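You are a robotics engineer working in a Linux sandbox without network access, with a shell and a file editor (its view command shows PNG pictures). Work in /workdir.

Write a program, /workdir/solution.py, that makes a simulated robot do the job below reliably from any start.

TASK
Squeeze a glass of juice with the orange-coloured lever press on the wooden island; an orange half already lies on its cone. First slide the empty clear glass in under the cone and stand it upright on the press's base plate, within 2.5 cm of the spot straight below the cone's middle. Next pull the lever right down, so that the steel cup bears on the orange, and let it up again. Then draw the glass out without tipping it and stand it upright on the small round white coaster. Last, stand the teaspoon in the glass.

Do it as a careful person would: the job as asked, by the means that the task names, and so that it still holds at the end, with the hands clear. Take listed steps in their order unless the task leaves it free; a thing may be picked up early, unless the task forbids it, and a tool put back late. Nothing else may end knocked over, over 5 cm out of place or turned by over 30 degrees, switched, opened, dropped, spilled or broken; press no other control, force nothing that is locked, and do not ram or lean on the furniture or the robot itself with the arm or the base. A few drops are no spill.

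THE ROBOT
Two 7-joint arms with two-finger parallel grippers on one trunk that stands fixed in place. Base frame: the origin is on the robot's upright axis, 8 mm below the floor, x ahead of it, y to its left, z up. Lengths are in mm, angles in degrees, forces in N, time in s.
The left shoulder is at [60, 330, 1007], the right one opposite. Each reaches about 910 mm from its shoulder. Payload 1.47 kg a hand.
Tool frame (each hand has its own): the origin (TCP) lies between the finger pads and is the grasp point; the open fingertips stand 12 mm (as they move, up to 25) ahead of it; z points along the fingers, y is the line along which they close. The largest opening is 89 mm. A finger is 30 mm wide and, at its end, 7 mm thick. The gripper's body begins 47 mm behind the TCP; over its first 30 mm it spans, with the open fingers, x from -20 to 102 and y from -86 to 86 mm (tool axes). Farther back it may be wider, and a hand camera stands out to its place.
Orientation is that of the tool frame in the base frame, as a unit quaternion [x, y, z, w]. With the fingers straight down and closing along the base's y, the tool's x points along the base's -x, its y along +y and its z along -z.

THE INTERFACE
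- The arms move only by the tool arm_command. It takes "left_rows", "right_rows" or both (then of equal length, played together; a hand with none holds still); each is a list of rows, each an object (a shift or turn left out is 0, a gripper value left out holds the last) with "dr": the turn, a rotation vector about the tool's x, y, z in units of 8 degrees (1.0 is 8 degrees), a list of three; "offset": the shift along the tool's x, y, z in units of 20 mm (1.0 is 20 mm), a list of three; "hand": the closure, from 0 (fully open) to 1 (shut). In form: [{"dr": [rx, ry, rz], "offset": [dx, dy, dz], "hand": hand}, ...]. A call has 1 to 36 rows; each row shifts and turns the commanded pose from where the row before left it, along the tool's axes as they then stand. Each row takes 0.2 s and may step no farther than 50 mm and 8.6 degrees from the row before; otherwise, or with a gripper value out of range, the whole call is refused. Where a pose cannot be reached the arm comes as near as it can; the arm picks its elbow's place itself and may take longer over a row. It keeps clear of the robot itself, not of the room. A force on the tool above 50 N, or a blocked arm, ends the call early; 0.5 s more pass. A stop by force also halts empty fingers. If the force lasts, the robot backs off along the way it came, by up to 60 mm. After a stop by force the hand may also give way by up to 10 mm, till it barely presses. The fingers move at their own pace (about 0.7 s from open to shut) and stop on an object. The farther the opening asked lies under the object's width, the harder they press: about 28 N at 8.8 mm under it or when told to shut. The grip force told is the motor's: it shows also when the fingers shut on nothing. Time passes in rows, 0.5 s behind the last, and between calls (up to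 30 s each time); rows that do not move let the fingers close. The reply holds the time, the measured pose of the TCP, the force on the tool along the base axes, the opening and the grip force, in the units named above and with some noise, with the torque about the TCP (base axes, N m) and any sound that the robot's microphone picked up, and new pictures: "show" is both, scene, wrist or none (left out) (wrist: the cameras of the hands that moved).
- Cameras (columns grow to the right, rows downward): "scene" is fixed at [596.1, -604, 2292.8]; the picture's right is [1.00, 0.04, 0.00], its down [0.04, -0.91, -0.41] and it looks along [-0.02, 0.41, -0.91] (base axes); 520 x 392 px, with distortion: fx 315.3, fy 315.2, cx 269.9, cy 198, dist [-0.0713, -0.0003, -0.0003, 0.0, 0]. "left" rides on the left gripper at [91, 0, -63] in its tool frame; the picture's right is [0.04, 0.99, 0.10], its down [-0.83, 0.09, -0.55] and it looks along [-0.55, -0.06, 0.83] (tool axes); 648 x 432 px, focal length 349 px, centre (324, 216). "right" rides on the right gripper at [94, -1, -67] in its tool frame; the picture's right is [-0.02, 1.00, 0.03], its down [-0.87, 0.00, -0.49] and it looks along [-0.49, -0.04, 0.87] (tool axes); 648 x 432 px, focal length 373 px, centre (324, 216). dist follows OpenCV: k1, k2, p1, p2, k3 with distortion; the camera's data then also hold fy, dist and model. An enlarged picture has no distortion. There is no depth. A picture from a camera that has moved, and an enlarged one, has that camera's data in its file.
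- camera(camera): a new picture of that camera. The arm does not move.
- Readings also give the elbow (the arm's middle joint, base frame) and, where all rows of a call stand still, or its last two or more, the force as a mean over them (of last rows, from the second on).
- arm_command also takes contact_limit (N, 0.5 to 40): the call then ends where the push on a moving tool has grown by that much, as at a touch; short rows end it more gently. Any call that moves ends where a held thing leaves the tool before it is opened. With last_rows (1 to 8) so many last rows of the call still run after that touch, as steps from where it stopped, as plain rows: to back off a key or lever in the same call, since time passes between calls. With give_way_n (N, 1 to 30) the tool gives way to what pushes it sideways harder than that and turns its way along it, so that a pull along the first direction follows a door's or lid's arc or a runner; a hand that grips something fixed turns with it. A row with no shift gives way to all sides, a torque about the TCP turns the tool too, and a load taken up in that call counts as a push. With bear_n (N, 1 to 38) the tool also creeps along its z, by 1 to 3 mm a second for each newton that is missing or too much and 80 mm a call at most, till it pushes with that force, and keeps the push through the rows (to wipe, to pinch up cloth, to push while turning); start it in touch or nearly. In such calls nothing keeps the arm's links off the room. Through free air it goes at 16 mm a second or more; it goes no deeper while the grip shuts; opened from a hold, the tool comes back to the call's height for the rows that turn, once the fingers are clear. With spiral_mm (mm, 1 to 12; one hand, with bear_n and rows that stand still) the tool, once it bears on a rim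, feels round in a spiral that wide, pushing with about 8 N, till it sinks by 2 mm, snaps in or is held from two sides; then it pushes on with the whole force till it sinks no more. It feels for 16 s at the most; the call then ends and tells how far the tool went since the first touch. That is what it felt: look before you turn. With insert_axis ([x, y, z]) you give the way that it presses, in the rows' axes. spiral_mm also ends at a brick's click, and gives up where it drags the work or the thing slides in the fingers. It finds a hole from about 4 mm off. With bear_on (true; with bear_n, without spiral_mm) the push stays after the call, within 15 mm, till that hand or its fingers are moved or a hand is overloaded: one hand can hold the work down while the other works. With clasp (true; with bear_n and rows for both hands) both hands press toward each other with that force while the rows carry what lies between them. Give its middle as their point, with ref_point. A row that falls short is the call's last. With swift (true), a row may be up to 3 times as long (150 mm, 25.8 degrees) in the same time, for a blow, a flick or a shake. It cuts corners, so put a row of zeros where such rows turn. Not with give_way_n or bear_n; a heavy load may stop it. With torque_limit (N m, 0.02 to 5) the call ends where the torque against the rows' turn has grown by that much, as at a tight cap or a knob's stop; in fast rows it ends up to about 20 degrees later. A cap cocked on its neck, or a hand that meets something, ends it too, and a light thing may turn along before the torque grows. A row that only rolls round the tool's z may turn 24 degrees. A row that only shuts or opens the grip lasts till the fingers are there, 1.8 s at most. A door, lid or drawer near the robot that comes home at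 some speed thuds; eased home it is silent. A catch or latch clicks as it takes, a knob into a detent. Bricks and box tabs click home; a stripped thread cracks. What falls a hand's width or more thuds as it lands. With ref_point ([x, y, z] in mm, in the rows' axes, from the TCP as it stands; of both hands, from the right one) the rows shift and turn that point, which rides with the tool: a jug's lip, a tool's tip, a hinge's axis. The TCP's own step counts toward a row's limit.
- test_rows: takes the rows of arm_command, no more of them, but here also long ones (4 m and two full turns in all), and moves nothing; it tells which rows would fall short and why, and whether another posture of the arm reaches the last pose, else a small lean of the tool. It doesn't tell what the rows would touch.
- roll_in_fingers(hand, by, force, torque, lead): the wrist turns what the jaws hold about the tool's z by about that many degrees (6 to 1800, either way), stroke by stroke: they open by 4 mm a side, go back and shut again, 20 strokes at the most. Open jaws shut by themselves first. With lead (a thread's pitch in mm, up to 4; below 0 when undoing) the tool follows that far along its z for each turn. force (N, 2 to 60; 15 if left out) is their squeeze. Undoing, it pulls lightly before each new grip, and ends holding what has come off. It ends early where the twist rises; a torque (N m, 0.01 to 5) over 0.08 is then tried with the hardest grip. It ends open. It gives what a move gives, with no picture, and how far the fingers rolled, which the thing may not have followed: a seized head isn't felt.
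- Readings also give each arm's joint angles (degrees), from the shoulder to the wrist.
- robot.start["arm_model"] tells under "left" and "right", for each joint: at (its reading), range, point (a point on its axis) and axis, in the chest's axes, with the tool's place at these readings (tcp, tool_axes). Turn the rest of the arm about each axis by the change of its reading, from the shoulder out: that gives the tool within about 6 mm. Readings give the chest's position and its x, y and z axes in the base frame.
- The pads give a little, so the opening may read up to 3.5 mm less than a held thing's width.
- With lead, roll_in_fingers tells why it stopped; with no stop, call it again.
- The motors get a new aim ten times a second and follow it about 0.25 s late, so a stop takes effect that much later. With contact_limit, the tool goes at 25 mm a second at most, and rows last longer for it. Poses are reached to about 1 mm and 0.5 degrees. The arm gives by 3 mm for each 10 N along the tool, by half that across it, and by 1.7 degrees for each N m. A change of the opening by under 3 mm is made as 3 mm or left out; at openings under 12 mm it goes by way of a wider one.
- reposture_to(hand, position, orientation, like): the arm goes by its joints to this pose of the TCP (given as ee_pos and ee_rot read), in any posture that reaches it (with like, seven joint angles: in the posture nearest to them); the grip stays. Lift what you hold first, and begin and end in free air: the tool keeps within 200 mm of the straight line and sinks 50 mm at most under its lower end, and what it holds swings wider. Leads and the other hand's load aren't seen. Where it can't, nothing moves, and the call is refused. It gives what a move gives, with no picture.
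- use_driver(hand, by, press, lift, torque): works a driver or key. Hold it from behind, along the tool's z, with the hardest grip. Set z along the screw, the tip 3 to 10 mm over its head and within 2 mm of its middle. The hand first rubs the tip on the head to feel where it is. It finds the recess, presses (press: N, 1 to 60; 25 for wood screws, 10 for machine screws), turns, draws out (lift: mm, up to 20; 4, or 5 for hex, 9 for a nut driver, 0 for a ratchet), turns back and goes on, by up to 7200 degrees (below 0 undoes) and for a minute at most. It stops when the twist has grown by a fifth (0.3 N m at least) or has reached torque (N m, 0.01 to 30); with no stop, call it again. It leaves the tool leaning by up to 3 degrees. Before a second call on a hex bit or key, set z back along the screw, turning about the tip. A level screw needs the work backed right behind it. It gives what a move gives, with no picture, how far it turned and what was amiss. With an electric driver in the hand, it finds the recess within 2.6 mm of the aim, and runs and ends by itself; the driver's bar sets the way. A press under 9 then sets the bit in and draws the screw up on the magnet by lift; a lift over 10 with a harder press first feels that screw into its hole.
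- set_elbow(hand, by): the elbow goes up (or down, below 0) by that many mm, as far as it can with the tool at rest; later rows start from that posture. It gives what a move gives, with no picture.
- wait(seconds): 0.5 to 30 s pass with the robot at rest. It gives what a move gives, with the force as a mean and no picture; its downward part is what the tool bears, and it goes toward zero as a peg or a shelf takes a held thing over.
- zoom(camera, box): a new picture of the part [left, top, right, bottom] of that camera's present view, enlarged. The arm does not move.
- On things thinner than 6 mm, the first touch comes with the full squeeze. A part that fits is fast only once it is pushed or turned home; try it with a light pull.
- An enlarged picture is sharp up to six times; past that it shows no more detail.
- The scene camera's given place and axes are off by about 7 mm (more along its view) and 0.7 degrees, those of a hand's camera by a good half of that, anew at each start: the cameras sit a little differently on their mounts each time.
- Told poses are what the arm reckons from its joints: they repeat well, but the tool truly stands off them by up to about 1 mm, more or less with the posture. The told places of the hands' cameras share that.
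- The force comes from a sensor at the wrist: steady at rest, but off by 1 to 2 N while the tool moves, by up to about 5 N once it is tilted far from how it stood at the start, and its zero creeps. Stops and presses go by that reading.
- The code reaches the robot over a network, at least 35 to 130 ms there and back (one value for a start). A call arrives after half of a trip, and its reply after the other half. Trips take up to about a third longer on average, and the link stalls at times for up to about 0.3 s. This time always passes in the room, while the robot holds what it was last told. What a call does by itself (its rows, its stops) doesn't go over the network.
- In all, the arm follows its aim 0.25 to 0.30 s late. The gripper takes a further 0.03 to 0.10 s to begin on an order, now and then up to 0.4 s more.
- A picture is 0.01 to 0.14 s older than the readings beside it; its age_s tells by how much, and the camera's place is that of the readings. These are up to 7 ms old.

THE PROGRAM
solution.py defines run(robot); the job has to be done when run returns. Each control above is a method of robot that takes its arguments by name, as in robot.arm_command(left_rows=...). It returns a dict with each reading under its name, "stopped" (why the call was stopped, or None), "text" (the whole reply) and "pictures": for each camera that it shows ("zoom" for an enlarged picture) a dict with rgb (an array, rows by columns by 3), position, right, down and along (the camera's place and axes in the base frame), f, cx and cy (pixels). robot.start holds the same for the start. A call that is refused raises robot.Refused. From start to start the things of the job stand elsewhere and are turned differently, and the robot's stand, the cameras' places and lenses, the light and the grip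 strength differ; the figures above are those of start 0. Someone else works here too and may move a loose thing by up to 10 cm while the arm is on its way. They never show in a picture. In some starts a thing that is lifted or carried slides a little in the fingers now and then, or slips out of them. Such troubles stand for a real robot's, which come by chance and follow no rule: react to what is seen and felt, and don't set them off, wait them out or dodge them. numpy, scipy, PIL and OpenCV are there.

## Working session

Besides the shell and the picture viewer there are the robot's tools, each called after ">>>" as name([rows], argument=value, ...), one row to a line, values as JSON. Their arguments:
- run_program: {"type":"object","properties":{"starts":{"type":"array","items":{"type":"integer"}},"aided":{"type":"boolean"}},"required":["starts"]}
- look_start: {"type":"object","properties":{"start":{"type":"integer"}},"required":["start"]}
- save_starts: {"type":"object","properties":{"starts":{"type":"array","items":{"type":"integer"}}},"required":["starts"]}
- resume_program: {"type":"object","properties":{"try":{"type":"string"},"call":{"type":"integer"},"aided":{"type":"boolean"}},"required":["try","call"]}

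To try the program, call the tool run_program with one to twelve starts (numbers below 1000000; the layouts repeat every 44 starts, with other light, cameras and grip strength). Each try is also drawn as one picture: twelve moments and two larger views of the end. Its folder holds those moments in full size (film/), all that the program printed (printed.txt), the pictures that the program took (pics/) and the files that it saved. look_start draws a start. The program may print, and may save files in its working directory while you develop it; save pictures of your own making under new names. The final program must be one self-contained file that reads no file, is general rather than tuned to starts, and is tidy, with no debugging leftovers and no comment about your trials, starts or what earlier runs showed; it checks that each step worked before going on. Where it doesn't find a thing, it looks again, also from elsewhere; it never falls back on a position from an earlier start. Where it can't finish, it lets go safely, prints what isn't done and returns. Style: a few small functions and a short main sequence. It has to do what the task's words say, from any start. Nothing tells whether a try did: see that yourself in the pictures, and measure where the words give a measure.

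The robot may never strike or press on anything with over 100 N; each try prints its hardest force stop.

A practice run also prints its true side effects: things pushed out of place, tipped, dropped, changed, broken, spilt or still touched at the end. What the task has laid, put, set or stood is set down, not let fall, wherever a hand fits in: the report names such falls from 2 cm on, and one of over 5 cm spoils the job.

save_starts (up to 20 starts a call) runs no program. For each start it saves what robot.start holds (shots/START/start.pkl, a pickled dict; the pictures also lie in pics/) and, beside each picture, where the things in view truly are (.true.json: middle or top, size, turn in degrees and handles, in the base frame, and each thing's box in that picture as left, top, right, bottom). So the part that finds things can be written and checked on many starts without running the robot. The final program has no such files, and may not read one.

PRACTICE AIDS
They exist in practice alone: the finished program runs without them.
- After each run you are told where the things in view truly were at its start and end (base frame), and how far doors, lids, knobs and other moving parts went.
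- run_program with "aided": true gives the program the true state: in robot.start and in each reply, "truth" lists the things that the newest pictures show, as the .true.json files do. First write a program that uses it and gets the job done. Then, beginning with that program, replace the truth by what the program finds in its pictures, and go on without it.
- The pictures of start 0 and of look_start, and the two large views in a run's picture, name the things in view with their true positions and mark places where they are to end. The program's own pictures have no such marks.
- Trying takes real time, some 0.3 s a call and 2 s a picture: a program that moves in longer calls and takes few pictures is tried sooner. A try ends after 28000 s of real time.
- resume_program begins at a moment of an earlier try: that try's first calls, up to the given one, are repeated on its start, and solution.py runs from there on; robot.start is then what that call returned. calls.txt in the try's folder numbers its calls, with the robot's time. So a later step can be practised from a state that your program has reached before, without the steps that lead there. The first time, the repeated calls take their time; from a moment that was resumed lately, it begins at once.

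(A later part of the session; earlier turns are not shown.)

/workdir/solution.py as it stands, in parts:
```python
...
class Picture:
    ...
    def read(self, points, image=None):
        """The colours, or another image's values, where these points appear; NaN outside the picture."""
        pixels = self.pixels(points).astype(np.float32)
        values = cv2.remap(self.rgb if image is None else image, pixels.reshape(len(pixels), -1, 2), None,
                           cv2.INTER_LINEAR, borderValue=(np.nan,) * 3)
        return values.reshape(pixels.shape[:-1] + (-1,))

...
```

>>> run_program(starts=[1052,1069,1007,1080,1085,1091,1047,1064])

```text
start 1052: the program ran to its end; ended at 414 s after 326 calls; force stops 0; side effects: none; picture: runs/046_start1052/film.png
truly, at the start (base frame, mm): juice glass middle [582.0, -578.0, 945.0], turned 140.0 degrees; citrus press cup stand top [685.0, -401.0, 921.0], turned 130.0 degrees; citrus press lever middle [772.0, -369.0, 1416.0], turned to -0.0 degrees (shut 0.0, open 85.0); coaster middle [386.0, -806.0, 906.0], turned 10.0 degrees; teaspoon middle [257.0, -730.0, 906.0], turned 36.0 degrees; juice glass top [582.0, -578.0, 911.0], turned 140.0 degrees; citrus press cup middle [690.0, -397.0, 1196.0], slid to 0.0 (shut 0.0, open 78.0); orange half middle [685.0, -401.0, 1093.0], turned 60.0 degrees
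truly, at the end (base frame, mm): juice glass middle [385.0, -809.0, 951.0], turned 51.0 degrees; citrus press cup stand top [685.0, -401.0, 921.0], turned 130.0 degrees; citrus press lever middle [772.0, -369.0, 1416.0], turned to -0.0 degrees (shut 0.0, open 85.0); coaster middle [386.0, -806.0, 906.0], turned 10.0 degrees; teaspoon middle [392.0, -793.0, 974.0], turned -124.0 degrees
truly, parts that move: citrus press lever turns from 0 (shut) to 85 (open) degrees: -0 at the start, -0 to 84.8 on the way, -0 at the end; citrus press cup slides from 0 (shut) to 78 (open) mm: 0 at the start, 0 to 76.8 on the way, 0 at the end; cutlery drawer slides from 0 (shut) to 360 (open) mm: 0 at the start, 0 to 0 on the way, 0 at the end; spice drawer slides from 0 (shut) to 360 (open) mm: 33 at the start, 33 to 33 on the way, 33 at the end; kitchen scale tare button slides from 0 (shut) to 2 (open) mm: -0 at the start, -0 to -0 on the way, -0 at the end; utensil drawer slides from 0 (shut) to 360 (open) mm: 0 at the start, 0 to 0 on the way, 0 at the end
Trouble: no arm can carry the glass
The job is done.

start 1069: the program ran to its end; ended at 405 s after 298 calls; force stops 0; side effects: none; picture: runs/046_start1069/film.png
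truly, at the start (base frame, mm): juice glass middle [408.0, -194.0, 951.0], turned 87.0 degrees; citrus press cup stand top [585.0, 303.0, 927.0], turned 137.0 degrees; citrus press lever middle [668.0, 344.0, 1423.0], turned to -0.0 degrees (shut 0.0, open 85.0); coaster middle [502.0, -84.0, 912.0], turned -180.0 degrees; teaspoon middle [545.0, -206.0, 912.0], turned 44.0 degrees; juice glass top [408.0, -194.0, 918.0], turned 87.0 degrees; citrus press cup middle [590.0, 307.0, 1202.0], slid to 0.0 (shut 0.0, open 78.0); orange half middle [585.0, 303.0, 1099.0], turned 67.0 degrees; citrus press middle [599.0, 317.0, 1097.0], turned -43.0 degrees
truly, at the end (base frame, mm): juice glass middle [504.0, -81.0, 957.0], turned 71.0 degrees; citrus press cup stand top [585.0, 303.0, 927.0], turned 137.0 degrees; citrus press lever middle [668.0, 344.0, 1423.0], turned to -0.0 degrees (shut 0.0, open 85.0); coaster middle [502.0, -84.0, 912.0], turned -180.0 degrees; teaspoon middle [505.0, -69.0, 975.0], turned -96.0 degrees; juice glass top [504.0, -81.0, 923.0], turned 71.0 degrees
truly, parts that move: citrus press lever turns from 0 (shut) to 85 (open) degrees: -0 at the start, -0 to 85 on the way, -0 at the end; citrus press cup slides from 0 (shut) to 78 (open) mm: 0 at the start, 0 to 77 on the way, 0 at the end; cutlery drawer slides from 0 (shut) to 360 (open) mm: 40.2 at the start, 40.2 to 40.2 on the way, 40.2 at the end; utensil drawer slides from 0 (shut) to 360 (open) mm: 0 at the start, 0 to 0 on the way, 0 at the end; kitchen scale tare button slides from 0 (shut) to 2 (open) mm: -0 at the start, -0 to -0 on the way, -0 at the end; wrap drawer slides from 0 (shut) to 360 (open) mm: 0 at the start, 0 to 0 on the way, 0 at the end; spice drawer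 slides from 0 (shut) to 360 (open) mm: 40.7 at the start, 40.7 to 40.7 on the way, 40.7 at the end
The job is done.

start 1007: the program ran to its end; ended at 418 s after 316 calls; force stops 0; side effects: none; picture: runs/046_start1007/film.png
truly, at the start (base frame, mm): juice glass middle [604.0, -290.0, 950.0], turned 130.0 degrees; citrus press cup stand top [525.0, 171.0, 925.0], turned 153.0 degrees; citrus press lever middle [593.0, 234.0, 1421.0], turned to -0.0 degrees (shut 0.0, open 85.0); coaster middle [775.0, -268.0, 910.0], turned 29.0 degrees; teaspoon middle [524.0, -376.0, 910.0], turned 105.0 degrees; juice glass top [604.0, -290.0, 916.0], turned 130.0 degrees; citrus press cup middle [528.0, 177.0, 1200.0], slid to 0.0 (shut 0.0, open 78.0); orange half middle [525.0, 171.0, 1097.0], turned 83.0 degrees; citrus press middle [534.0, 189.0, 1095.0], turned -27.0 degrees
truly, at the end (base frame, mm): juice glass middle [772.0, -266.0, 956.0], turned 99.0 degrees; citrus press lever middle [593.0, 234.0, 1421.0], turned to -0.0 degrees (shut 0.0, open 85.0); coaster middle [775.0, -268.0, 910.0], turned 29.0 degrees; teaspoon middle [784.0, -264.0, 974.0], turned -168.0 degrees; juice glass top [772.0, -266.0, 921.0], turned 99.0 degrees
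truly, parts that move: citrus press lever turns from 0 (shut) to 85 (open) degrees: -0 at the start, -0 to 85 on the way, -0 at the end; citrus press cup slides from 0 (shut) to 78 (open) mm: 0 at the start, 0 to 77 on the way, 0 at the end; cutlery drawer slides from 0 (shut) to 360 (open) mm: 46 at the start, 46 to 46 on the way, 46 at the end; kitchen scale tare button slides from 0 (shut) to 2 (open) mm: -0 at the start, -0 to -0 on the way, -0 at the end
The job is done.

start 1080: the program ran to its end; ended at 423 s after 320 calls; force stops 0; side effects: none; picture: runs/046_start1080/film.png
truly, at the start (base frame, mm): juice glass middle [343.0, -162.0, 948.0], turned 87.0 degrees; citrus press cup stand top [515.0, 74.0, 923.0], turned 148.0 degrees; citrus press lever middle [588.0, 131.0, 1419.0], turned to -0.0 degrees (shut 0.0, open 85.0); coaster middle [540.0, -210.0, 908.0], turned -53.0 degrees; teaspoon middle [524.0, -423.0, 908.0], turned 7.0 degrees; juice glass top [343.0, -162.0, 914.0], turned 87.0 degrees; citrus press cup middle [518.0, 80.0, 1198.0], slid to 0.0 (shut 0.0, open 78.0); orange half middle [515.0, 74.0, 1095.0], turned 78.0 degrees; citrus press middle [526.0, 91.0, 1093.0], turned -32.0 degrees; rice beaker middle [644.0, -262.0, 955.0], turned 80.0 degrees
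truly, at the end (base frame, mm): juice glass middle [543.0, -208.0, 954.0], turned 13.0 degrees; citrus press lever middle [588.0, 131.0, 1419.0], turned to -0.0 degrees (shut 0.0, open 85.0); coaster middle [540.0, -210.0, 908.0], turned -53.0 degrees; teaspoon middle [551.0, -217.0, 972.0], turned 127.0 degrees; juice glass top [543.0, -208.0, 920.0], turned 13.0 degrees
truly, parts that move: citrus press lever turns from 0 (shut) to 85 (open) degrees: -0 at the start, -0 to 85 on the way, -0 at the end; citrus press cup slides from 0 (shut) to 78 (open) mm: 0 at the start, 0 to 77 on the way, 0 at the end; spice drawer slides from 0 (shut) to 360 (open) mm: 0 at the start, 0 to 0 on the way, 0 at the end; kitchen scale tare button slides from 0 (shut) to 2 (open) mm: -0 at the start, -0 to -0 on the way, -0 at the end; baking drawer slides from 0 (shut) to 360 (open) mm: 0 at the start, 0 to 0 on the way, 0 at the end; cutlery drawer slides from 0 (shut) to 360 (open) mm: 0 at the start, 0 to 0 on the way, 0 at the end; utensil drawer slides from 0 (shut) to 360 (open) mm: 0 at the start, 0 to 0 on the way, 0 at the end
Trouble: the spoon is not where it was
The job is done.

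start 1085: the program ran to its end; ended at 429 s after 331 calls; force stops 0; side effects: none; picture: runs/046_start1085/film.png
truly, at the start (base frame, mm): juice glass middle [633.0, -200.0, 946.0], turned 176.0 degrees; citrus press cup stand top [721.0, 185.0, 921.0], turned 166.0 degrees; citrus press lever middle [774.0, 261.0, 1417.0], turned to -0.0 degrees (shut 0.0, open 85.0); coaster middle [721.0, -397.0, 906.0], turned 28.0 degrees; teaspoon middle [835.0, -223.0, 906.0], turned 112.0 degrees; juice glass top [633.0, -200.0, 912.0], turned 176.0 degrees; citrus press cup middle [723.0, 191.0, 1196.0], slid to 0.0 (shut 0.0, open 78.0); orange half middle [721.0, 185.0, 1093.0], turned 96.0 degrees
truly, at the end (base frame, mm): juice glass middle [724.0, -398.0, 951.0], turned 144.0 degrees; citrus press cup stand top [721.0, 185.0, 921.0], turned 165.0 degrees; citrus press lever middle [774.0, 261.0, 1417.0], turned to -0.0 degrees (shut 0.0, open 85.0); coaster middle [721.0, -397.0, 906.0], turned 28.0 degrees; teaspoon middle [727.0, -410.0, 970.0], turned 105.0 degrees; juice glass top [724.0, -398.0, 917.0], turned 144.0 degrees
truly, parts that move: citrus press lever turns from 0 (shut) to 85 (open) degrees: -0 at the start, -0 to 85 on the way, -0 at the end; citrus press cup slides from 0 (shut) to 78 (open) mm: 0 at the start, 0 to 77 on the way, 0 at the end; cutlery drawer slides from 0 (shut) to 360 (open) mm: 65.1 at the start, 65.1 to 65.1 on the way, 65.1 at the end; spice drawer slides from 0 (shut) to 360 (open) mm: 0 at the start, 0 to 0 on the way, 0 at the end; baking drawer slides from 0 (shut) to 360 (open) mm: 0 at the start, 0 to 0 on the way, 0 at the end; utensil drawer slides from 0 (shut) to 360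 (open) mm: 0 at the start, 0 to 0 on the way, 0 at the end; kitchen scale tare button slides from 0 (shut) to 2 (open) mm: -0 at the start, -0 to -0 on the way, -0 at the end
The job is done.

start 1091: the program ran to its end; ended at 447 s after 325 calls; force stops 0; side effects: none; picture: runs/046_start1091/film.png
truly, at the start (base frame, mm): juice glass middle [556.0, 112.0, 935.0], turned 30.0 degrees; citrus press cup stand top [437.0, 405.0, 910.0], turned -174.0 degrees; citrus press lever middle [459.0, 495.0, 1406.0], turned to -0.0 degrees (shut 0.0, open 85.0); coaster middle [591.0, 239.0, 895.0], turned -144.0 degrees; teaspoon middle [814.0, -210.0, 895.0], turned -120.0 degrees; juice glass top [556.0, 112.0, 901.0], turned 30.0 degrees; citrus press cup middle [436.0, 411.0, 1185.0], slid to 0.0 (shut 0.0, open 78.0); orange half middle [437.0, 405.0, 1082.0], turned 116.0 degrees; citrus press middle [435.0, 425.0, 1080.0], turned 6.0 degrees
truly, at the end (base frame, mm): juice glass middle [591.0, 241.0, 940.0], turned 23.0 degrees; citrus press cup stand top [437.0, 405.0, 910.0], turned -174.0 degrees; citrus press lever middle [459.0, 495.0, 1406.0], turned to -0.0 degrees (shut 0.0, open 85.0); coaster middle [591.0, 239.0, 895.0], turned -144.0 degrees; teaspoon middle [595.0, 253.0, 958.0], turned -106.0 degrees
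truly, parts that move: citrus press lever turns from 0 (shut) to 85 (open) degrees: -0 at the start, -0 to 85 on the way, -0 at the end; citrus press cup slides from 0 (shut) to 78 (open) mm: 0 at the start, 0 to 77 on the way, 0 at the end; salad spinner crank turns from 0 (shut) to 360 (open) degrees: -0 at the start, -0 to -0 on the way, -0 at the end; cutlery drawer slides from 0 (shut) to 360 (open) mm: 0 at the start, 0 to 0 on the way, 0 at the end; spice drawer slides from 0 (shut) to 360 (open) mm: 0 at the start, 0 to 0 on the way, 0 at the end; utensil drawer slides from 0 (shut) to 360 (open) mm: 0 at the start, 0 to 0 on the way, 0 at the end; kitchen scale tare button slides from 0 (shut) to 2 (open) mm: -0 at the start, -0 to -0 on the way, -0 at the end; wrap drawer slides from 0 (shut) to 360 (open) mm: 42.5 at the start, 42.5 to 42.5 on the way, 42.5 at the end
The job is done.

start 1047: the program ran to its end; ended at 480 s after 339 calls; force stops 0; side effects: none; picture: runs/046_start1047/film.png
truly, at the start (base frame, mm): juice glass middle [556.0, 112.0, 935.0], turned 30.0 degrees; citrus press cup stand top [437.0, 405.0, 910.0], turned -174.0 degrees; citrus press lever middle [459.0, 495.0, 1406.0], turned to -0.0 degrees (shut 0.0, open 85.0); coaster middle [591.0, 239.0, 895.0], turned -144.0 degrees; teaspoon middle [814.0, -210.0, 895.0], turned -120.0 degrees; juice glass top [556.0, 112.0, 901.0], turned 30.0 degrees; citrus press cup middle [436.0, 411.0, 1185.0], slid to 0.0 (shut 0.0, open 78.0); orange half middle [437.0, 405.0, 1082.0], turned 116.0 degrees; citrus press middle [435.0, 425.0, 1080.0], turned 6.0 degrees
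truly, at the end (base frame, mm): juice glass middle [592.0, 243.0, 940.0], turned 15.0 degrees; citrus press cup stand top [437.0, 405.0, 910.0], turned -174.0 degrees; citrus press lever middle [459.0, 495.0, 1406.0], turned to -0.0 degrees (shut 0.0, open 85.0); coaster middle [591.0, 239.0, 895.0], turned -144.0 degrees; teaspoon middle [595.0, 255.0, 958.0], turned -101.0 degrees
truly, parts that move: citrus press lever turns from 0 (shut) to 85 (open) degrees: -0 at the start, -0 to 85 on the way, -0 at the end; citrus press cup slides from 0 (shut) to 78 (open) mm: 0 at the start, 0 to 77 on the way, 0 at the end; cutlery drawer slides from 0 (shut) to 360 (open) mm: 0 at the start, 0 to 0 on the way, 0 at the end; spice drawer slides from 0 (shut) to 360 (open) mm: 0 at the start, 0 to 0 on the way, 0 at the end; utensil drawer slides from 0 (shut) to 360 (open) mm: 0 at the start, 0 to 0 on the way, 0 at the end; wrap drawer slides from 0 (shut) to 360 (open) mm: 42.5 at the start, 42.5 to 42.5 on the way, 42.5 at the end; baking drawer slides from 0 (shut) to 360 (open) mm: 0 at the start, 0 to 0 on the way, 0 at the end
Trouble: the right arm stopped: stopped in row 6 (right hand): the held thing left the tool; the commanded pose is now the measured one
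The job is done.

start 1064: the program ran to its end; ended at 372 s after 287 calls; force stops 0; side effects: none; picture: runs/046_start1064/film.png
truly, at the start (base frame, mm): juice glass middle [502.0, -46.0, 937.0], turned -67.0 degrees; citrus press cup stand top [501.0, 214.0, 912.0], turned 143.0 degrees; citrus press lever middle [579.0, 264.0, 1408.0], turned to -0.0 degrees (shut 0.0, open 85.0); coaster middle [358.0, -113.0, 897.0], turned 60.0 degrees; teaspoon middle [409.0, -425.0, 897.0], turned -75.0 degrees; juice glass top [502.0, -46.0, 903.0], turned -67.0 degrees; citrus press cup middle [505.0, 218.0, 1187.0], slid to 0.0 (shut 0.0, open 78.0); orange half middle [501.0, 214.0, 1084.0], turned 73.0 degrees; citrus press middle [513.0, 230.0, 1082.0], turned -37.0 degrees
truly, at the end (base frame, mm): juice glass middle [356.0, -111.0, 943.0], turned 14.0 degrees; citrus press cup stand top [501.0, 214.0, 912.0], turned 143.0 degrees; citrus press lever middle [579.0, 264.0, 1408.0], turned to -0.0 degrees (shut 0.0, open 85.0); coaster middle [358.0, -113.0, 897.0], turned 60.0 degrees; teaspoon middle [352.0, -106.0, 968.0], turned 66.0 degrees; juice glass top [356.0, -111.0, 909.0], turned 14.0 degrees
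truly, parts that move: citrus press lever turns from 0 (shut) to 85 (open) degrees: -0 at the start, -0 to 85 on the way, -0 at the end; citrus press cup slides from 0 (shut) to 78 (open) mm: 0 at the start, 0 to 77 on the way, 0 at the end; salad spinner crank turns from 0 (shut) to 360 (open) degrees: -0 at the start, -0 to -0 on the way, -0 at the end; kitchen scale tare button slides from 0 (shut) to 2 (open) mm: -0 at the start, -0 to -0 on the way, -0 at the end; utensil drawer slides from 0 (shut) to 360 (open) mm: 0 at the start, 0 to 0 on the way, 0 at the end; spice drawer slides from 0 (shut) to 360 (open) mm: 0 at the start, 0 to 0 on the way, 0 at the end; cutlery drawer slides from 0 (shut) to 360 (open) mm: 36.7 at the start, 36.7 to 36.7 on the way, 36.7 at the end
The job is done.
```

```bash
cd /workdir && cat build.sh && ./build.sh final && wc -l solution.py && grep -n "note(\|#DEV\|draw_map\|open(" solution.py | head; awk 'length>120' solution.py | wc -l; python3 -c "import ast;ast.parse(open('solution.py').read())"; ls bak
```

```text
#!/bin/bash
cd /workdir/dev
if [ "$1" = final ]; then cat p_head.py p_geom.py p_arm.py p_plan.py p_motion.py p_pic.py p_see.py p_cell.py p_job.py | grep -v '#DEV' > ../solution.py
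else cat p_head.py p_dev.py p_geom.py p_arm.py p_plan.py p_motion.py p_pic.py p_see.py p_cell.py p_job.py > ../solution.py; fi
python3 -m py_compile ../solution.py && wc -l ../solution.py
1624 ../solution.py
1624 solution.py
0
sol_021.py
sol_026.py
sol_027.py
solution_028_dev.py
solution_final_029.py
solution_final_036.py
```

```bash
cd /workdir && sed -n 1,420p solution.py
```

```text
"""Squeeze a glass of juice with the lever press, stand it on the coaster and put the teaspoon in."""
from dataclasses import dataclass, replace
from functools import cached_property
from typing import Callable

import cv2
import numpy as np
from scipy import ndimage
from scipy.spatial.transform import Rotation

UP = np.array([0.0, 0.0, 1.0])
RNG = np.random.default_rng(0)

# The arm's links (mm), each in the frame of the joint before it.
UPPER_ARM = np.array([52.5, 0.0, 293.0])
FOREARM = np.array([-77.5, 0.0, 342.5])
WRIST = np.array([-76.0, 0.0, 246.7])
HALF_TURN = np.diag([-1.0, -1.0, 1.0])
# Balls (x, y, z, radius) that cover a shut finger with its knuckle, the rest of the hand, and the arm.
FINGER_BALLS = np.array([[0, 3, 6, 15], [0, 9, -20, 17], [0, 24, -40, 19]], float)
HAND_BALLS = np.array([[0, 46, -70, 19], [0, -46, -70, 19], [0, 26, -70, 26], [0, -26, -70, 26],
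                       [0, 20, -112, 33], [0, -20, -112, 33], [90, 0, -83, 18], [55, 0, -110, 14],
                       [0, 0, -160, 39], [0, 0, -203, 38], [0, 0, -245, 38], [45, 0, -225, 40]], float)
FOREARM_BALLS = np.array([[-77, 45, 342, 44], [-77, -45, 342, 44], [-77, 40, 270, 44], [-77, -40, 270, 44],
                          [-77, 0, 200, 55], [-77, 0, 130, 55], [-45, 0, 60, 75], [0, 0, 0, 85]], float)
UPPER_ARM_BALLS = np.array([[10, 0, 210, 60], [0, 0, 130, 65], [0, 0, 60, 75], [0, 0, 0, 80]], float)
MAST = ([-100.0, 0.0, 700.0], [-70.0, 0.0, 1550.0])
DECK_CORNER = np.array([175.0, 445.0, 735.0])
STRETCHED, PARK_SWING = 36.0, 105.0
OPEN, PINCH_OPENING, FINGER_TIP, HAND_BODY = 89.0, 36.0, 24.0, -70.0
CAMERA_PLACE, CAMERA_DIP = np.array([90.0, 0.0, -65.0]), 30.0
# The silhouette of an open finger in its camera: lines (from, to, outward) in the tool's frame.
FINGER_EDGES = [([16.3, 51, -1], [16.3, 51, 7], [0, 1, 0]), ([16.3, 50, 9], [16.3, 47, 9], [0, 0, 1.4]),
                ([11.3, 44.4, 10], [-8.7, 44.4, 10], [0, -1, 0.5]), ([-14, 44.4, 2], [-14, 44.4, -11], [0, -1, 0])]

# The press, in its own frame: origin on the table below the cone, x along the lever's axle, y to the back.
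PLATE_HALF, PLATE_MIDDLE, PLATE_CORNER, PLATE_TOP = np.array([85.0, 125.0]), np.array([0.0, 20.0]), 35.0, 18.0
PIVOT, COLUMN_RADIUS = np.array([32.0, 110.0, 355.0]), 14.0
LEVER_LENGTH, LEVER_REST, LEVER_FREE, LEVER_TRAVEL = 240.0, 8.4, 68.0, 85.0
LEVER_PUSH, PRESS_HEIGHT = 38.0, 610.0

GLASS_WIDTHS, LEVER_WIDTHS, SPOON_WIDTHS = (50, 74), (20, 36), (4, 20)
USUAL_TABLE_HEIGHT, CLUTTER_HEIGHT = 900.0, 125.0
MAP_RADIUS, MAP_PITCH = 1300.0, 5.0
# What a picture tells of a place on the table; of two verdicts the greater one holds.
OUTSIDE, HIDDEN, TAKEN, FREE = range(4)
MOVED = 135.0
TOO_NEAR = 100.0
ATTEMPTS, RETRIES = 32, 5
COASTER_TOP = 5.5
GLASS_RADIUS, GLASS_HEIGHT, GLASS_FLOOR, JUICE_LEVEL = 31.3, 86.0, 8.0, 26.0
# The glass is held this far above its foot and ahead of the TCP, and carried just clear of the plate.
GRIP_HEIGHT, GRIP_AHEAD, CARRY_HEIGHT = 58.0, 4.0, PLATE_TOP + 9.0


class Trouble(Exception):
    """A step could not be done."""


# ---------------------------------------------------------------- geometry

def norm(v):
    return np.linalg.norm(v, axis=-1)


def apart(a, b):
    """Distance as seen from above."""
    return norm((a - b)[..., :2])


def turn(axis, degrees):
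    """Rotation matrices about axis 0, 1 or 2."""
    angle = np.radians(degrees)
    i, j = (axis + 1) % 3, (axis + 2) % 3
    m = np.zeros(np.shape(angle) + (3, 3))
    m[..., axis, axis] = 1
    m[..., i, i] = m[..., j, j] = np.cos(angle)
    m[..., j, i] = np.sin(angle)
    m[..., i, j] = -m[..., j, i]
    return m


def transposed(m):
    return np.swapaxes(m, -1, -2)


def rotated(m, v):
    return np.einsum("...ij,...j->...i", m, v)


def pose_of(position, axes):
    """4 x 4 poses from positions and rotation matrices."""
    m = np.zeros(np.broadcast_shapes(np.shape(position)[:-1], np.shape(axes)[:-2]) + (4, 4))
    m[..., :3, :3], m[..., :3, 3], m[..., 3, 3] = axes, position, 1
    return m


def placed(pose, points):
    """Points given in a pose's frame, in the base frame."""
    return np.asarray(points) @ transposed(pose[..., :3, :3]) + pose[..., None, :3, 3]


def shifted(pose, ahead=0.0, up=0.0):
    """The pose moved along its own z and along the vertical."""
    step = np.asarray(ahead)[..., None] * pose[..., :3, 2] + np.asarray(up)[..., None] * UP
    return pose_of(pose[..., :3, 3] + step, pose[..., :3, :3])


def pointing(heading, dip):
    """Tool axes with the fingers along a compass heading, dipped below level, and the camera on top."""
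    return turn(2, heading) @ turn(1, 90.0 + np.asarray(dip)) @ HALF_TURN


def heading_of(v):
    return np.degrees(np.arctan2(v[..., 1], v[..., 0]))


def at_height(xy, z):
    xy = np.asarray(xy)[..., :2]
    return np.concatenate([xy, np.broadcast_to(z, xy.shape[:-1])[..., None]], axis=-1)


def seen_at(eye, points, z):
    """Where the lines of sight from an eye through these points are at height z."""
    return eye + (points - eye) * (z - eye[..., 2:]) / (points - eye)[..., 2:]


def between(a, b, step=25.0, swing=7.0):
    """Poses along the straight way from a to b, b included."""
    shift = b[..., :3, 3] - a[..., :3, 3]
    spin = Rotation.from_matrix(transposed(a[..., :3, :3]) @ b[..., :3, :3]).as_rotvec()
    count = int(max(np.max(norm(shift)) / step, np.degrees(np.max(norm(spin))) / swing)) + 1
    return [pose_of(a[..., :3, 3] + shift * t, a[..., :3, :3] @ Rotation.from_rotvec(spin * t).as_matrix())
            for t in np.arange(1, count + 1) / count]


def to_rod(points, a, b):
    """Distance of points from the line segment a-b."""
    a, along = np.asarray(a, float), np.subtract(b, a)
    t = np.clip((points - a) @ along / (along @ along), 0, 1)
    return norm(points - a - t[..., None] * along)


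def to_slab(sideways, z, low, high):
    """Distance from an upright prism, given the distance from its outline."""
    over = np.maximum(low - z, z - high)
    return np.hypot(np.maximum(sideways, 0), np.maximum(over, 0)) + np.minimum(np.maximum(sideways, over), 0)


def to_plate(xy):
    """Distance from the outline of the press's plate, in the press's frame."""
    d = np.abs(xy - PLATE_MIDDLE) - (PLATE_HALF - PLATE_CORNER)
    return norm(np.maximum(d, 0)) + np.minimum(d.max(axis=-1), 0) - PLATE_CORNER


def lever_frame(angle):
    """The lever's frame in the press's frame, z along the lever, when it is pulled by this angle."""
    return pose_of(PIVOT, turn(0, LEVER_REST + angle))


# ---------------------------------------------------------------- the arms

def shortfall(opening):
    """How much less far the fingers reach at this opening than at the pinch's, as they swing on their knuckles."""
    return np.interp(opening, [PINCH_OPENING, 50, 60, 75, OPEN], [0, 1.6, 3.5, 7.2, 12])


class Arm:
    """One arm: its readings, its commands and its kinematics (joint angles in degrees, many at once)."""

    def __init__(self, robot, name, readings):
        self.robot, self.name, self.readings = robot, name, readings
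        model = readings["arm_model"][name]
        self.shoulder = np.add(readings["chest position"], model["point"][0])
        self.limits = np.array(model["range"]).T
        self.signs = np.where(np.arange(7) % 2, 1.0, np.sign(model["axis"][0][2]))
        self.aim, self.camera_error = self.pose, np.zeros(3)
        self.parked = self.joints
        self.parked[0] += PARK_SWING * np.sign(self.shoulder[1])

    @property
    def joints(self):
        return self.signs * self.readings[self.name + "_joint angles"]

    @property
    def pose(self):
        axes = Rotation.from_quat(self.readings[self.name + "_ee_rot"]).as_matrix()
        return pose_of(self.readings[self.name + "_ee_pos"], axes)

    @property
    def opening(self):
        return self.readings[self.name + "_width"]

    @property
    def slack(self):
        return self.readings[self.name + "_finger_force"] < 8

    @property
    def force(self):
        return np.array(self.readings[self.name + "_force"])

    def send(self, rows, **options):
        """Play rows; returns why they ended early, or None."""
        reply = self.robot.arm_command(**{self.name + "_rows": rows}, **options)
        self.readings.update(reply)
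        return reply["stopped"] or ("out of reach" if "out of reach" in reply["text"] else None)

    def move(self, *goals, step=35.0, swing=8.0, **options):
        """Go straight from pose to pose, in rows of this size; returns why the arm stopped early, or None."""
        path = [self.aim]
        for goal in goals:
            path += between(path[-1], goal, step, swing)
        for first in range(0, len(path) - 1, 36):
            part = np.array(path[first:first + 37])
            changes = np.linalg.inv(part[:-1]) @ part[1:]
            spins = Rotation.from_matrix(changes[:, :3, :3]).as_rotvec(degrees=True)
            stop = self.send([{"offset": (change[:3, 3] / 20).tolist(), "dr": (spin / 8).tolist()}
                              for change, spin in zip(changes, spins)], **options)
            self.aim = part[-1]
            if stop:
                turned = np.abs(self.aim - self.pose)[:3, :3].max() > 0.015
                self.aim = self.pose if turned else pose_of(self.pose[:3, 3], self.aim[:3, :3])
                return stop
        return None

    def go(self, *goals, **options):
        stop = self.move(*goals, **options)
        if stop:
            raise Trouble(f"the {self.name} arm stopped: {stop}")

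    def lower(self, distance):
        """Go down gently, by this much at most; returns whether something was touched."""
        return bool(self.move(shifted(self.aim, up=-distance), step=2 if distance < 80 else 4, contact_limit=3))

    def open_to(self, width):
        if abs(self.opening - width) > 3:
            self.send([{"hand": float(1 - width / OPEN)}, {}])

    def holds(self, least, most):
        """Whether the fingers press on something of such a width; a grip that has gone slack is renewed first."""
        if least < self.opening < most and self.slack:
            self.open_to(0)
        return least < self.opening < most and not self.slack

    def grip(self, least, most):
        """Shut the fingers on something of a width between these two."""
        self.open_to(0)
        if not self.holds(least, most):
            raise Trouble(f"the {self.name} hand got no proper grip")

    def rest(self, seconds=0.5):
        self.readings.update(self.robot.wait(seconds=seconds))

    def renew_aim(self):
        """In free air, take the measured pose for the commanded one if a stop under load has put them apart."""
        self.rest()
        if norm(placed(self.aim - self.pose, 300 * np.eye(3))).max() > 4:
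            self.aim = self.pose

    def links(self, joints):
        """The axes of the seven links, and the elbow, the wrist and the tool's pose."""
        axes = [turn(2, joints[..., 0])]
        for i in range(1, 7):
            axes.append(axes[-1] @ turn(2 - i % 2, joints[..., i]))
        elbow = self.shoulder + axes[2] @ UPPER_ARM
        wrist = elbow + axes[3] @ FOREARM
        return axes, elbow, wrist, pose_of(wrist + axes[5] @ WRIST, axes[6] @ HALF_TURN)

    def tool(self, joints):
        return self.links(joints)[3]

    def balls(self, joints, opening=OPEN):
        """Centres and radii of the balls that cover the arm: fingers, hand, forearm, upper arm."""
        axes, elbow, _, tool = self.links(joints)
        finger = FINGER_BALLS + [0, opening / 2, -shortfall(opening), 0]
        fingers = np.stack([finger, finger * [1, -1, 1, 1]], axis=1).reshape(-1, 4)
        parts = [(tool, fingers), (tool, HAND_BALLS), (pose_of(elbow, axes[3]), FOREARM_BALLS),
                 (pose_of(self.shoulder, axes[2]), UPPER_ARM_BALLS)]
        return (np.concatenate([placed(frame, balls[:, :3]) for frame, balls in parts], axis=-2),
                np.concatenate([balls[:, 3] for _, balls in parts]))

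    def spans(self, poses):
        """Whether the arm is long enough for these poses."""
        x, y, z = rotated(transposed(poses[:, :3, :3]), poses[:, :3, 3] - self.shoulder).T
        return np.hypot(np.hypot(x, y) + WRIST[0], z - WRIST[2]) < norm(UPPER_ARM) + norm(FOREARM)

    def any_posture(self, poses):
        """For each pose one of the postures that reach it, picked by chance; NaN where the pick fails."""
        count = len(poses)
        q7 = RNG.uniform(*self.limits[:, 6], count)
        hand = poses[:, :3, :3] @ HALF_TURN @ turn(2, -q7)
        reach = poses[:, :3, 3] - self.shoulder - hand @ WRIST
        upper, fore = norm(UPPER_ARM), norm(FOREARM)
        with np.errstate(invalid="ignore"):
            bend = np.arccos((norm(reach) ** 2 - upper ** 2 - fore ** 2) / (2 * upper * fore))
            q4 = np.degrees(bend + np.arcsin(UPPER_ARM[0] / upper) - np.arcsin(FOREARM[0] / fore))
            in_fore, in_hand = turn(1, -q4) @ UPPER_ARM + FOREARM, rotated(transposed(hand), reach)
            flex = np.arccos(in_fore[:, 2] / np.hypot(in_hand[:, 0], in_hand[:, 2]))
        q6 = np.degrees(RNG.choice([-1, 1], count) * flex - np.arctan2(in_hand[:, 0], in_hand[:, 2]))
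        q5 = heading_of(in_fore) - heading_of(rotated(turn(1, q6), in_hand))
        top = hand @ turn(1, -q6) @ turn(2, -q5) @ turn(1, -q4)
        side = RNG.choice([-1, 1], (count, 1))
        q1, q3 = heading_of(side * top[:, :, 2]), heading_of(side * top[:, 2] * [-1, 1, 1])
        q2 = side[:, 0] * np.degrees(np.arccos(np.clip(top[:, 2, 2], -1, 1)))
        return (np.stack([q1, q2, q3, q4, q5, q6, q7], axis=1) + 180) % 360 - 180

    def stepped(self, joints, poses):
        """The postures after a short step to these poses, made with the least joint motion, as the arm does."""
        axes, elbow, wrist, tool = self.links(joints)
        tip = tool[:, :3, 3]
        spins = np.stack([axes[i][:, :, 2 - i % 2] for i in range(7)], axis=1)
        levers = np.stack([tip - p for p in [self.shoulder] * 3 + [elbow, wrist, wrist, tip]], axis=1)
        effect = np.concatenate([np.cross(spins, levers) / 1000, spins], axis=2)
        twist = 0.5 * np.cross(transposed(tool[:, :3, :3]), transposed(poses[:, :3, :3])).sum(axis=1)
        error = np.concatenate([(poses[:, :3, 3] - tip) / 1000, twist], axis=1)[..., None]
        step = effect @ np.linalg.solve(transposed(effect) @ effect + 1e-6 * np.eye(6), error)
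        return joints + np.degrees(step[..., 0])


# ---------------------------------------------------------------- planning

def room_distance(cell, points, skip=()):
    """Distance of points from the things on the table, but for those named in skip.

    Until the press is found, it may stand anywhere but close to the shoulders.
    """
    height = points[..., 2] - cell.table
    if cell.press is None:
        return to_slab(380 - np.minimum(*(apart(points, arm.shoulder) for arm in cell.arms)), height, -99, PRESS_HEIGHT)
    local = (points - cell.press[:3, 3]) @ cell.press[:3, :3]
    gaps = [to_slab(to_plate(local[..., :2]), height, -99, PLATE_TOP),
            to_slab(norm(local[..., :2]) - 60, height, 158, 300),
            to_slab(np.hypot(local[..., 0], local[..., 1] - PIVOT[1]) - COLUMN_RADIUS, height, 0, PIVOT[2]),
            to_rod(local, [0, 0, 165], [0, PIVOT[1], 165]) - 16,
            to_rod(local, [0, 0, 300], [0, PIVOT[1], 345]) - 30]
    if "clutter" not in skip:
        gaps.append(to_slab(cell.to_clutter(points), height, -99, CLUTTER_HEIGHT))
    if "lever" not in skip:
        gaps.append(to_rod(local, *placed(lever_frame(0), [[0, 0, 0], [0, 0, LEVER_LENGTH]])) - 15)
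    if "glass" not in skip and cell.glass is not None:
        top = cell.glass[2] - cell.table + (128 if cell.spoon_in_glass else 92)
        gaps.append(to_slab(apart(points, cell.glass) - 35, height, 0, top))
    if "coaster" not in skip and cell.coaster is not None:
        gaps.append(to_slab(apart(points, cell.coaster) - 50, height, -99, COASTER_TOP))
    return np.min(gaps, axis=0)


def sight_gap(cell, points, eyes, skip=("clutter", "glass", "coaster")):
    """How near the lines of sight to these points pass by the press, and by the things not named in skip."""
    heights = np.max(points[..., 2], initial=0) + np.arange(0, PRESS_HEIGHT, 20)
    return np.min([room_distance(cell, seen_at(eyes, points, z), skip) for z in heights], axis=0)


def risk(cell, arm, joints, skip=(), opening=OPEN, load=0.0, margin=0.0):
    """How near postures come to a joint's end, the room or the robot: 0 well clear, TOO_NEAR or more too near.

    load is the radius of a ball round the tool that covers what it carries.
    """
    centres, radii = arm.balls(joints, opening)
    hand, moving = 2 * len(FINGER_BALLS) + len(HAND_BALLS), len(radii) - len(UPPER_ARM_BALLS)
    points, size = centres[:, :moving], radii[:moving]
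    tip = centres[:, :2].mean(axis=1, keepdims=True)
    other = cell.arms[arm is cell.arms[0]]
    other_centres, other_radii = other.balls(other.joints)
    squares = (points ** 2).sum(-1)[..., None] - 2 * points @ other_centres.T + (other_centres ** 2).sum(-1)
    room = [room_distance(cell, points, skip) - size,
            points[:, 4:, 2] - size[4:] - cell.table - 8,
            tip[..., 2] - cell.table,
            (np.sqrt(np.abs(squares)) - other_radii).min(axis=-1) - size - 20]
    if load:
        room.append(room_distance(cell, at_height(tip, np.maximum(tip[..., 2], cell.table + 90)), skip) - load)
    outer, outer_size = points[:, :hand + 2], size[:hand + 2]
    body = [to_rod(outer, arm.shoulder - 300 * UP, arm.shoulder) - 80 - outer_size,
            norm(outer - centres[:, [moving]]) - 60 - outer_size,
            norm(outer - centres[:, [moving + 1]]) - 65 - outer_size,
            to_rod(points, *MAST) - 70 - size]
    angles = [joints - arm.limits[0] - 6, arm.limits[1] - joints - 6, joints[:, [3]] - STRETCHED]
    slack = np.concatenate([(g - margin) / 35 for g in room] + [g / 35 for g in body] + [a / 20 for a in angles], 1)
    least = slack.min(axis=1)
    return np.where(least > 0, (np.maximum(1 - slack, 0) ** 3).sum(axis=1), TOO_NEAR * (1 - least))


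def rehearse(cell, arm, joints, legs, limit=TOO_NEAR):
    """The cost of each variant of a motion, infinite where it fails.

    Each leg is a pair: the poses that the variants go to in a straight line, and the options for risk.
    """
    cost, alive, start = np.zeros(len(joints)), np.arange(len(joints)), arm.tool(joints)
    allowed = np.maximum(risk(cell, arm, joints, **legs[0][1]) + 2, limit)
    for goal, options in legs:
        live, worst = np.arange(len(alive)), np.zeros(len(alive))
        for pose in between(start[alive], goal[alive], 30.0, 8.0):
            moved = arm.stepped(joints, pose[live])
            travel, danger, who = norm(moved - joints), risk(cell, arm, moved, **options), alive[live]
            keep = (travel < 30) & (danger < allowed[who])
            allowed[who] = np.clip(danger + 2, limit, allowed[who])
            cost[who] += np.where(keep, travel / 200, np.inf)
            worst[live] = np.maximum(worst[live], np.minimum(danger, 10))
            joints, live = moved[keep], live[keep]
            if not len(live):
                return cost
        cost[alive] += worst
        alive, start = alive[live], goal
    return cost


def promising(cell, arm, motion, count):
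    """The best of many chance variants of a motion for this arm: their costs, choices and first postures.

    motion(arm, choices) gives the legs by name and a cost of its own for each row of choices between -1 and 1.
    """
    choices = RNG.uniform(-1, 1, (20 * count, 8))
    legs, cost = motion(arm, choices)
    first, options = next(iter(legs.values()))
    which = np.flatnonzero(np.all([arm.spans(poses) for poses, _ in legs.values()], axis=0) & np.isfinite(cost))
    which = np.resize(which, 20 * count * bool(len(which)))
    joints = arm.any_posture(first[which])
    usable = np.flatnonzero(((joints > arm.limits[0]) & (joints < arm.limits[1])).all(axis=1))[:3 * count]
    usable = usable[risk(cell, arm, joints[usable], **options) < TOO_NEAR][:count] if len(usable) else usable
    if not len(usable):
```

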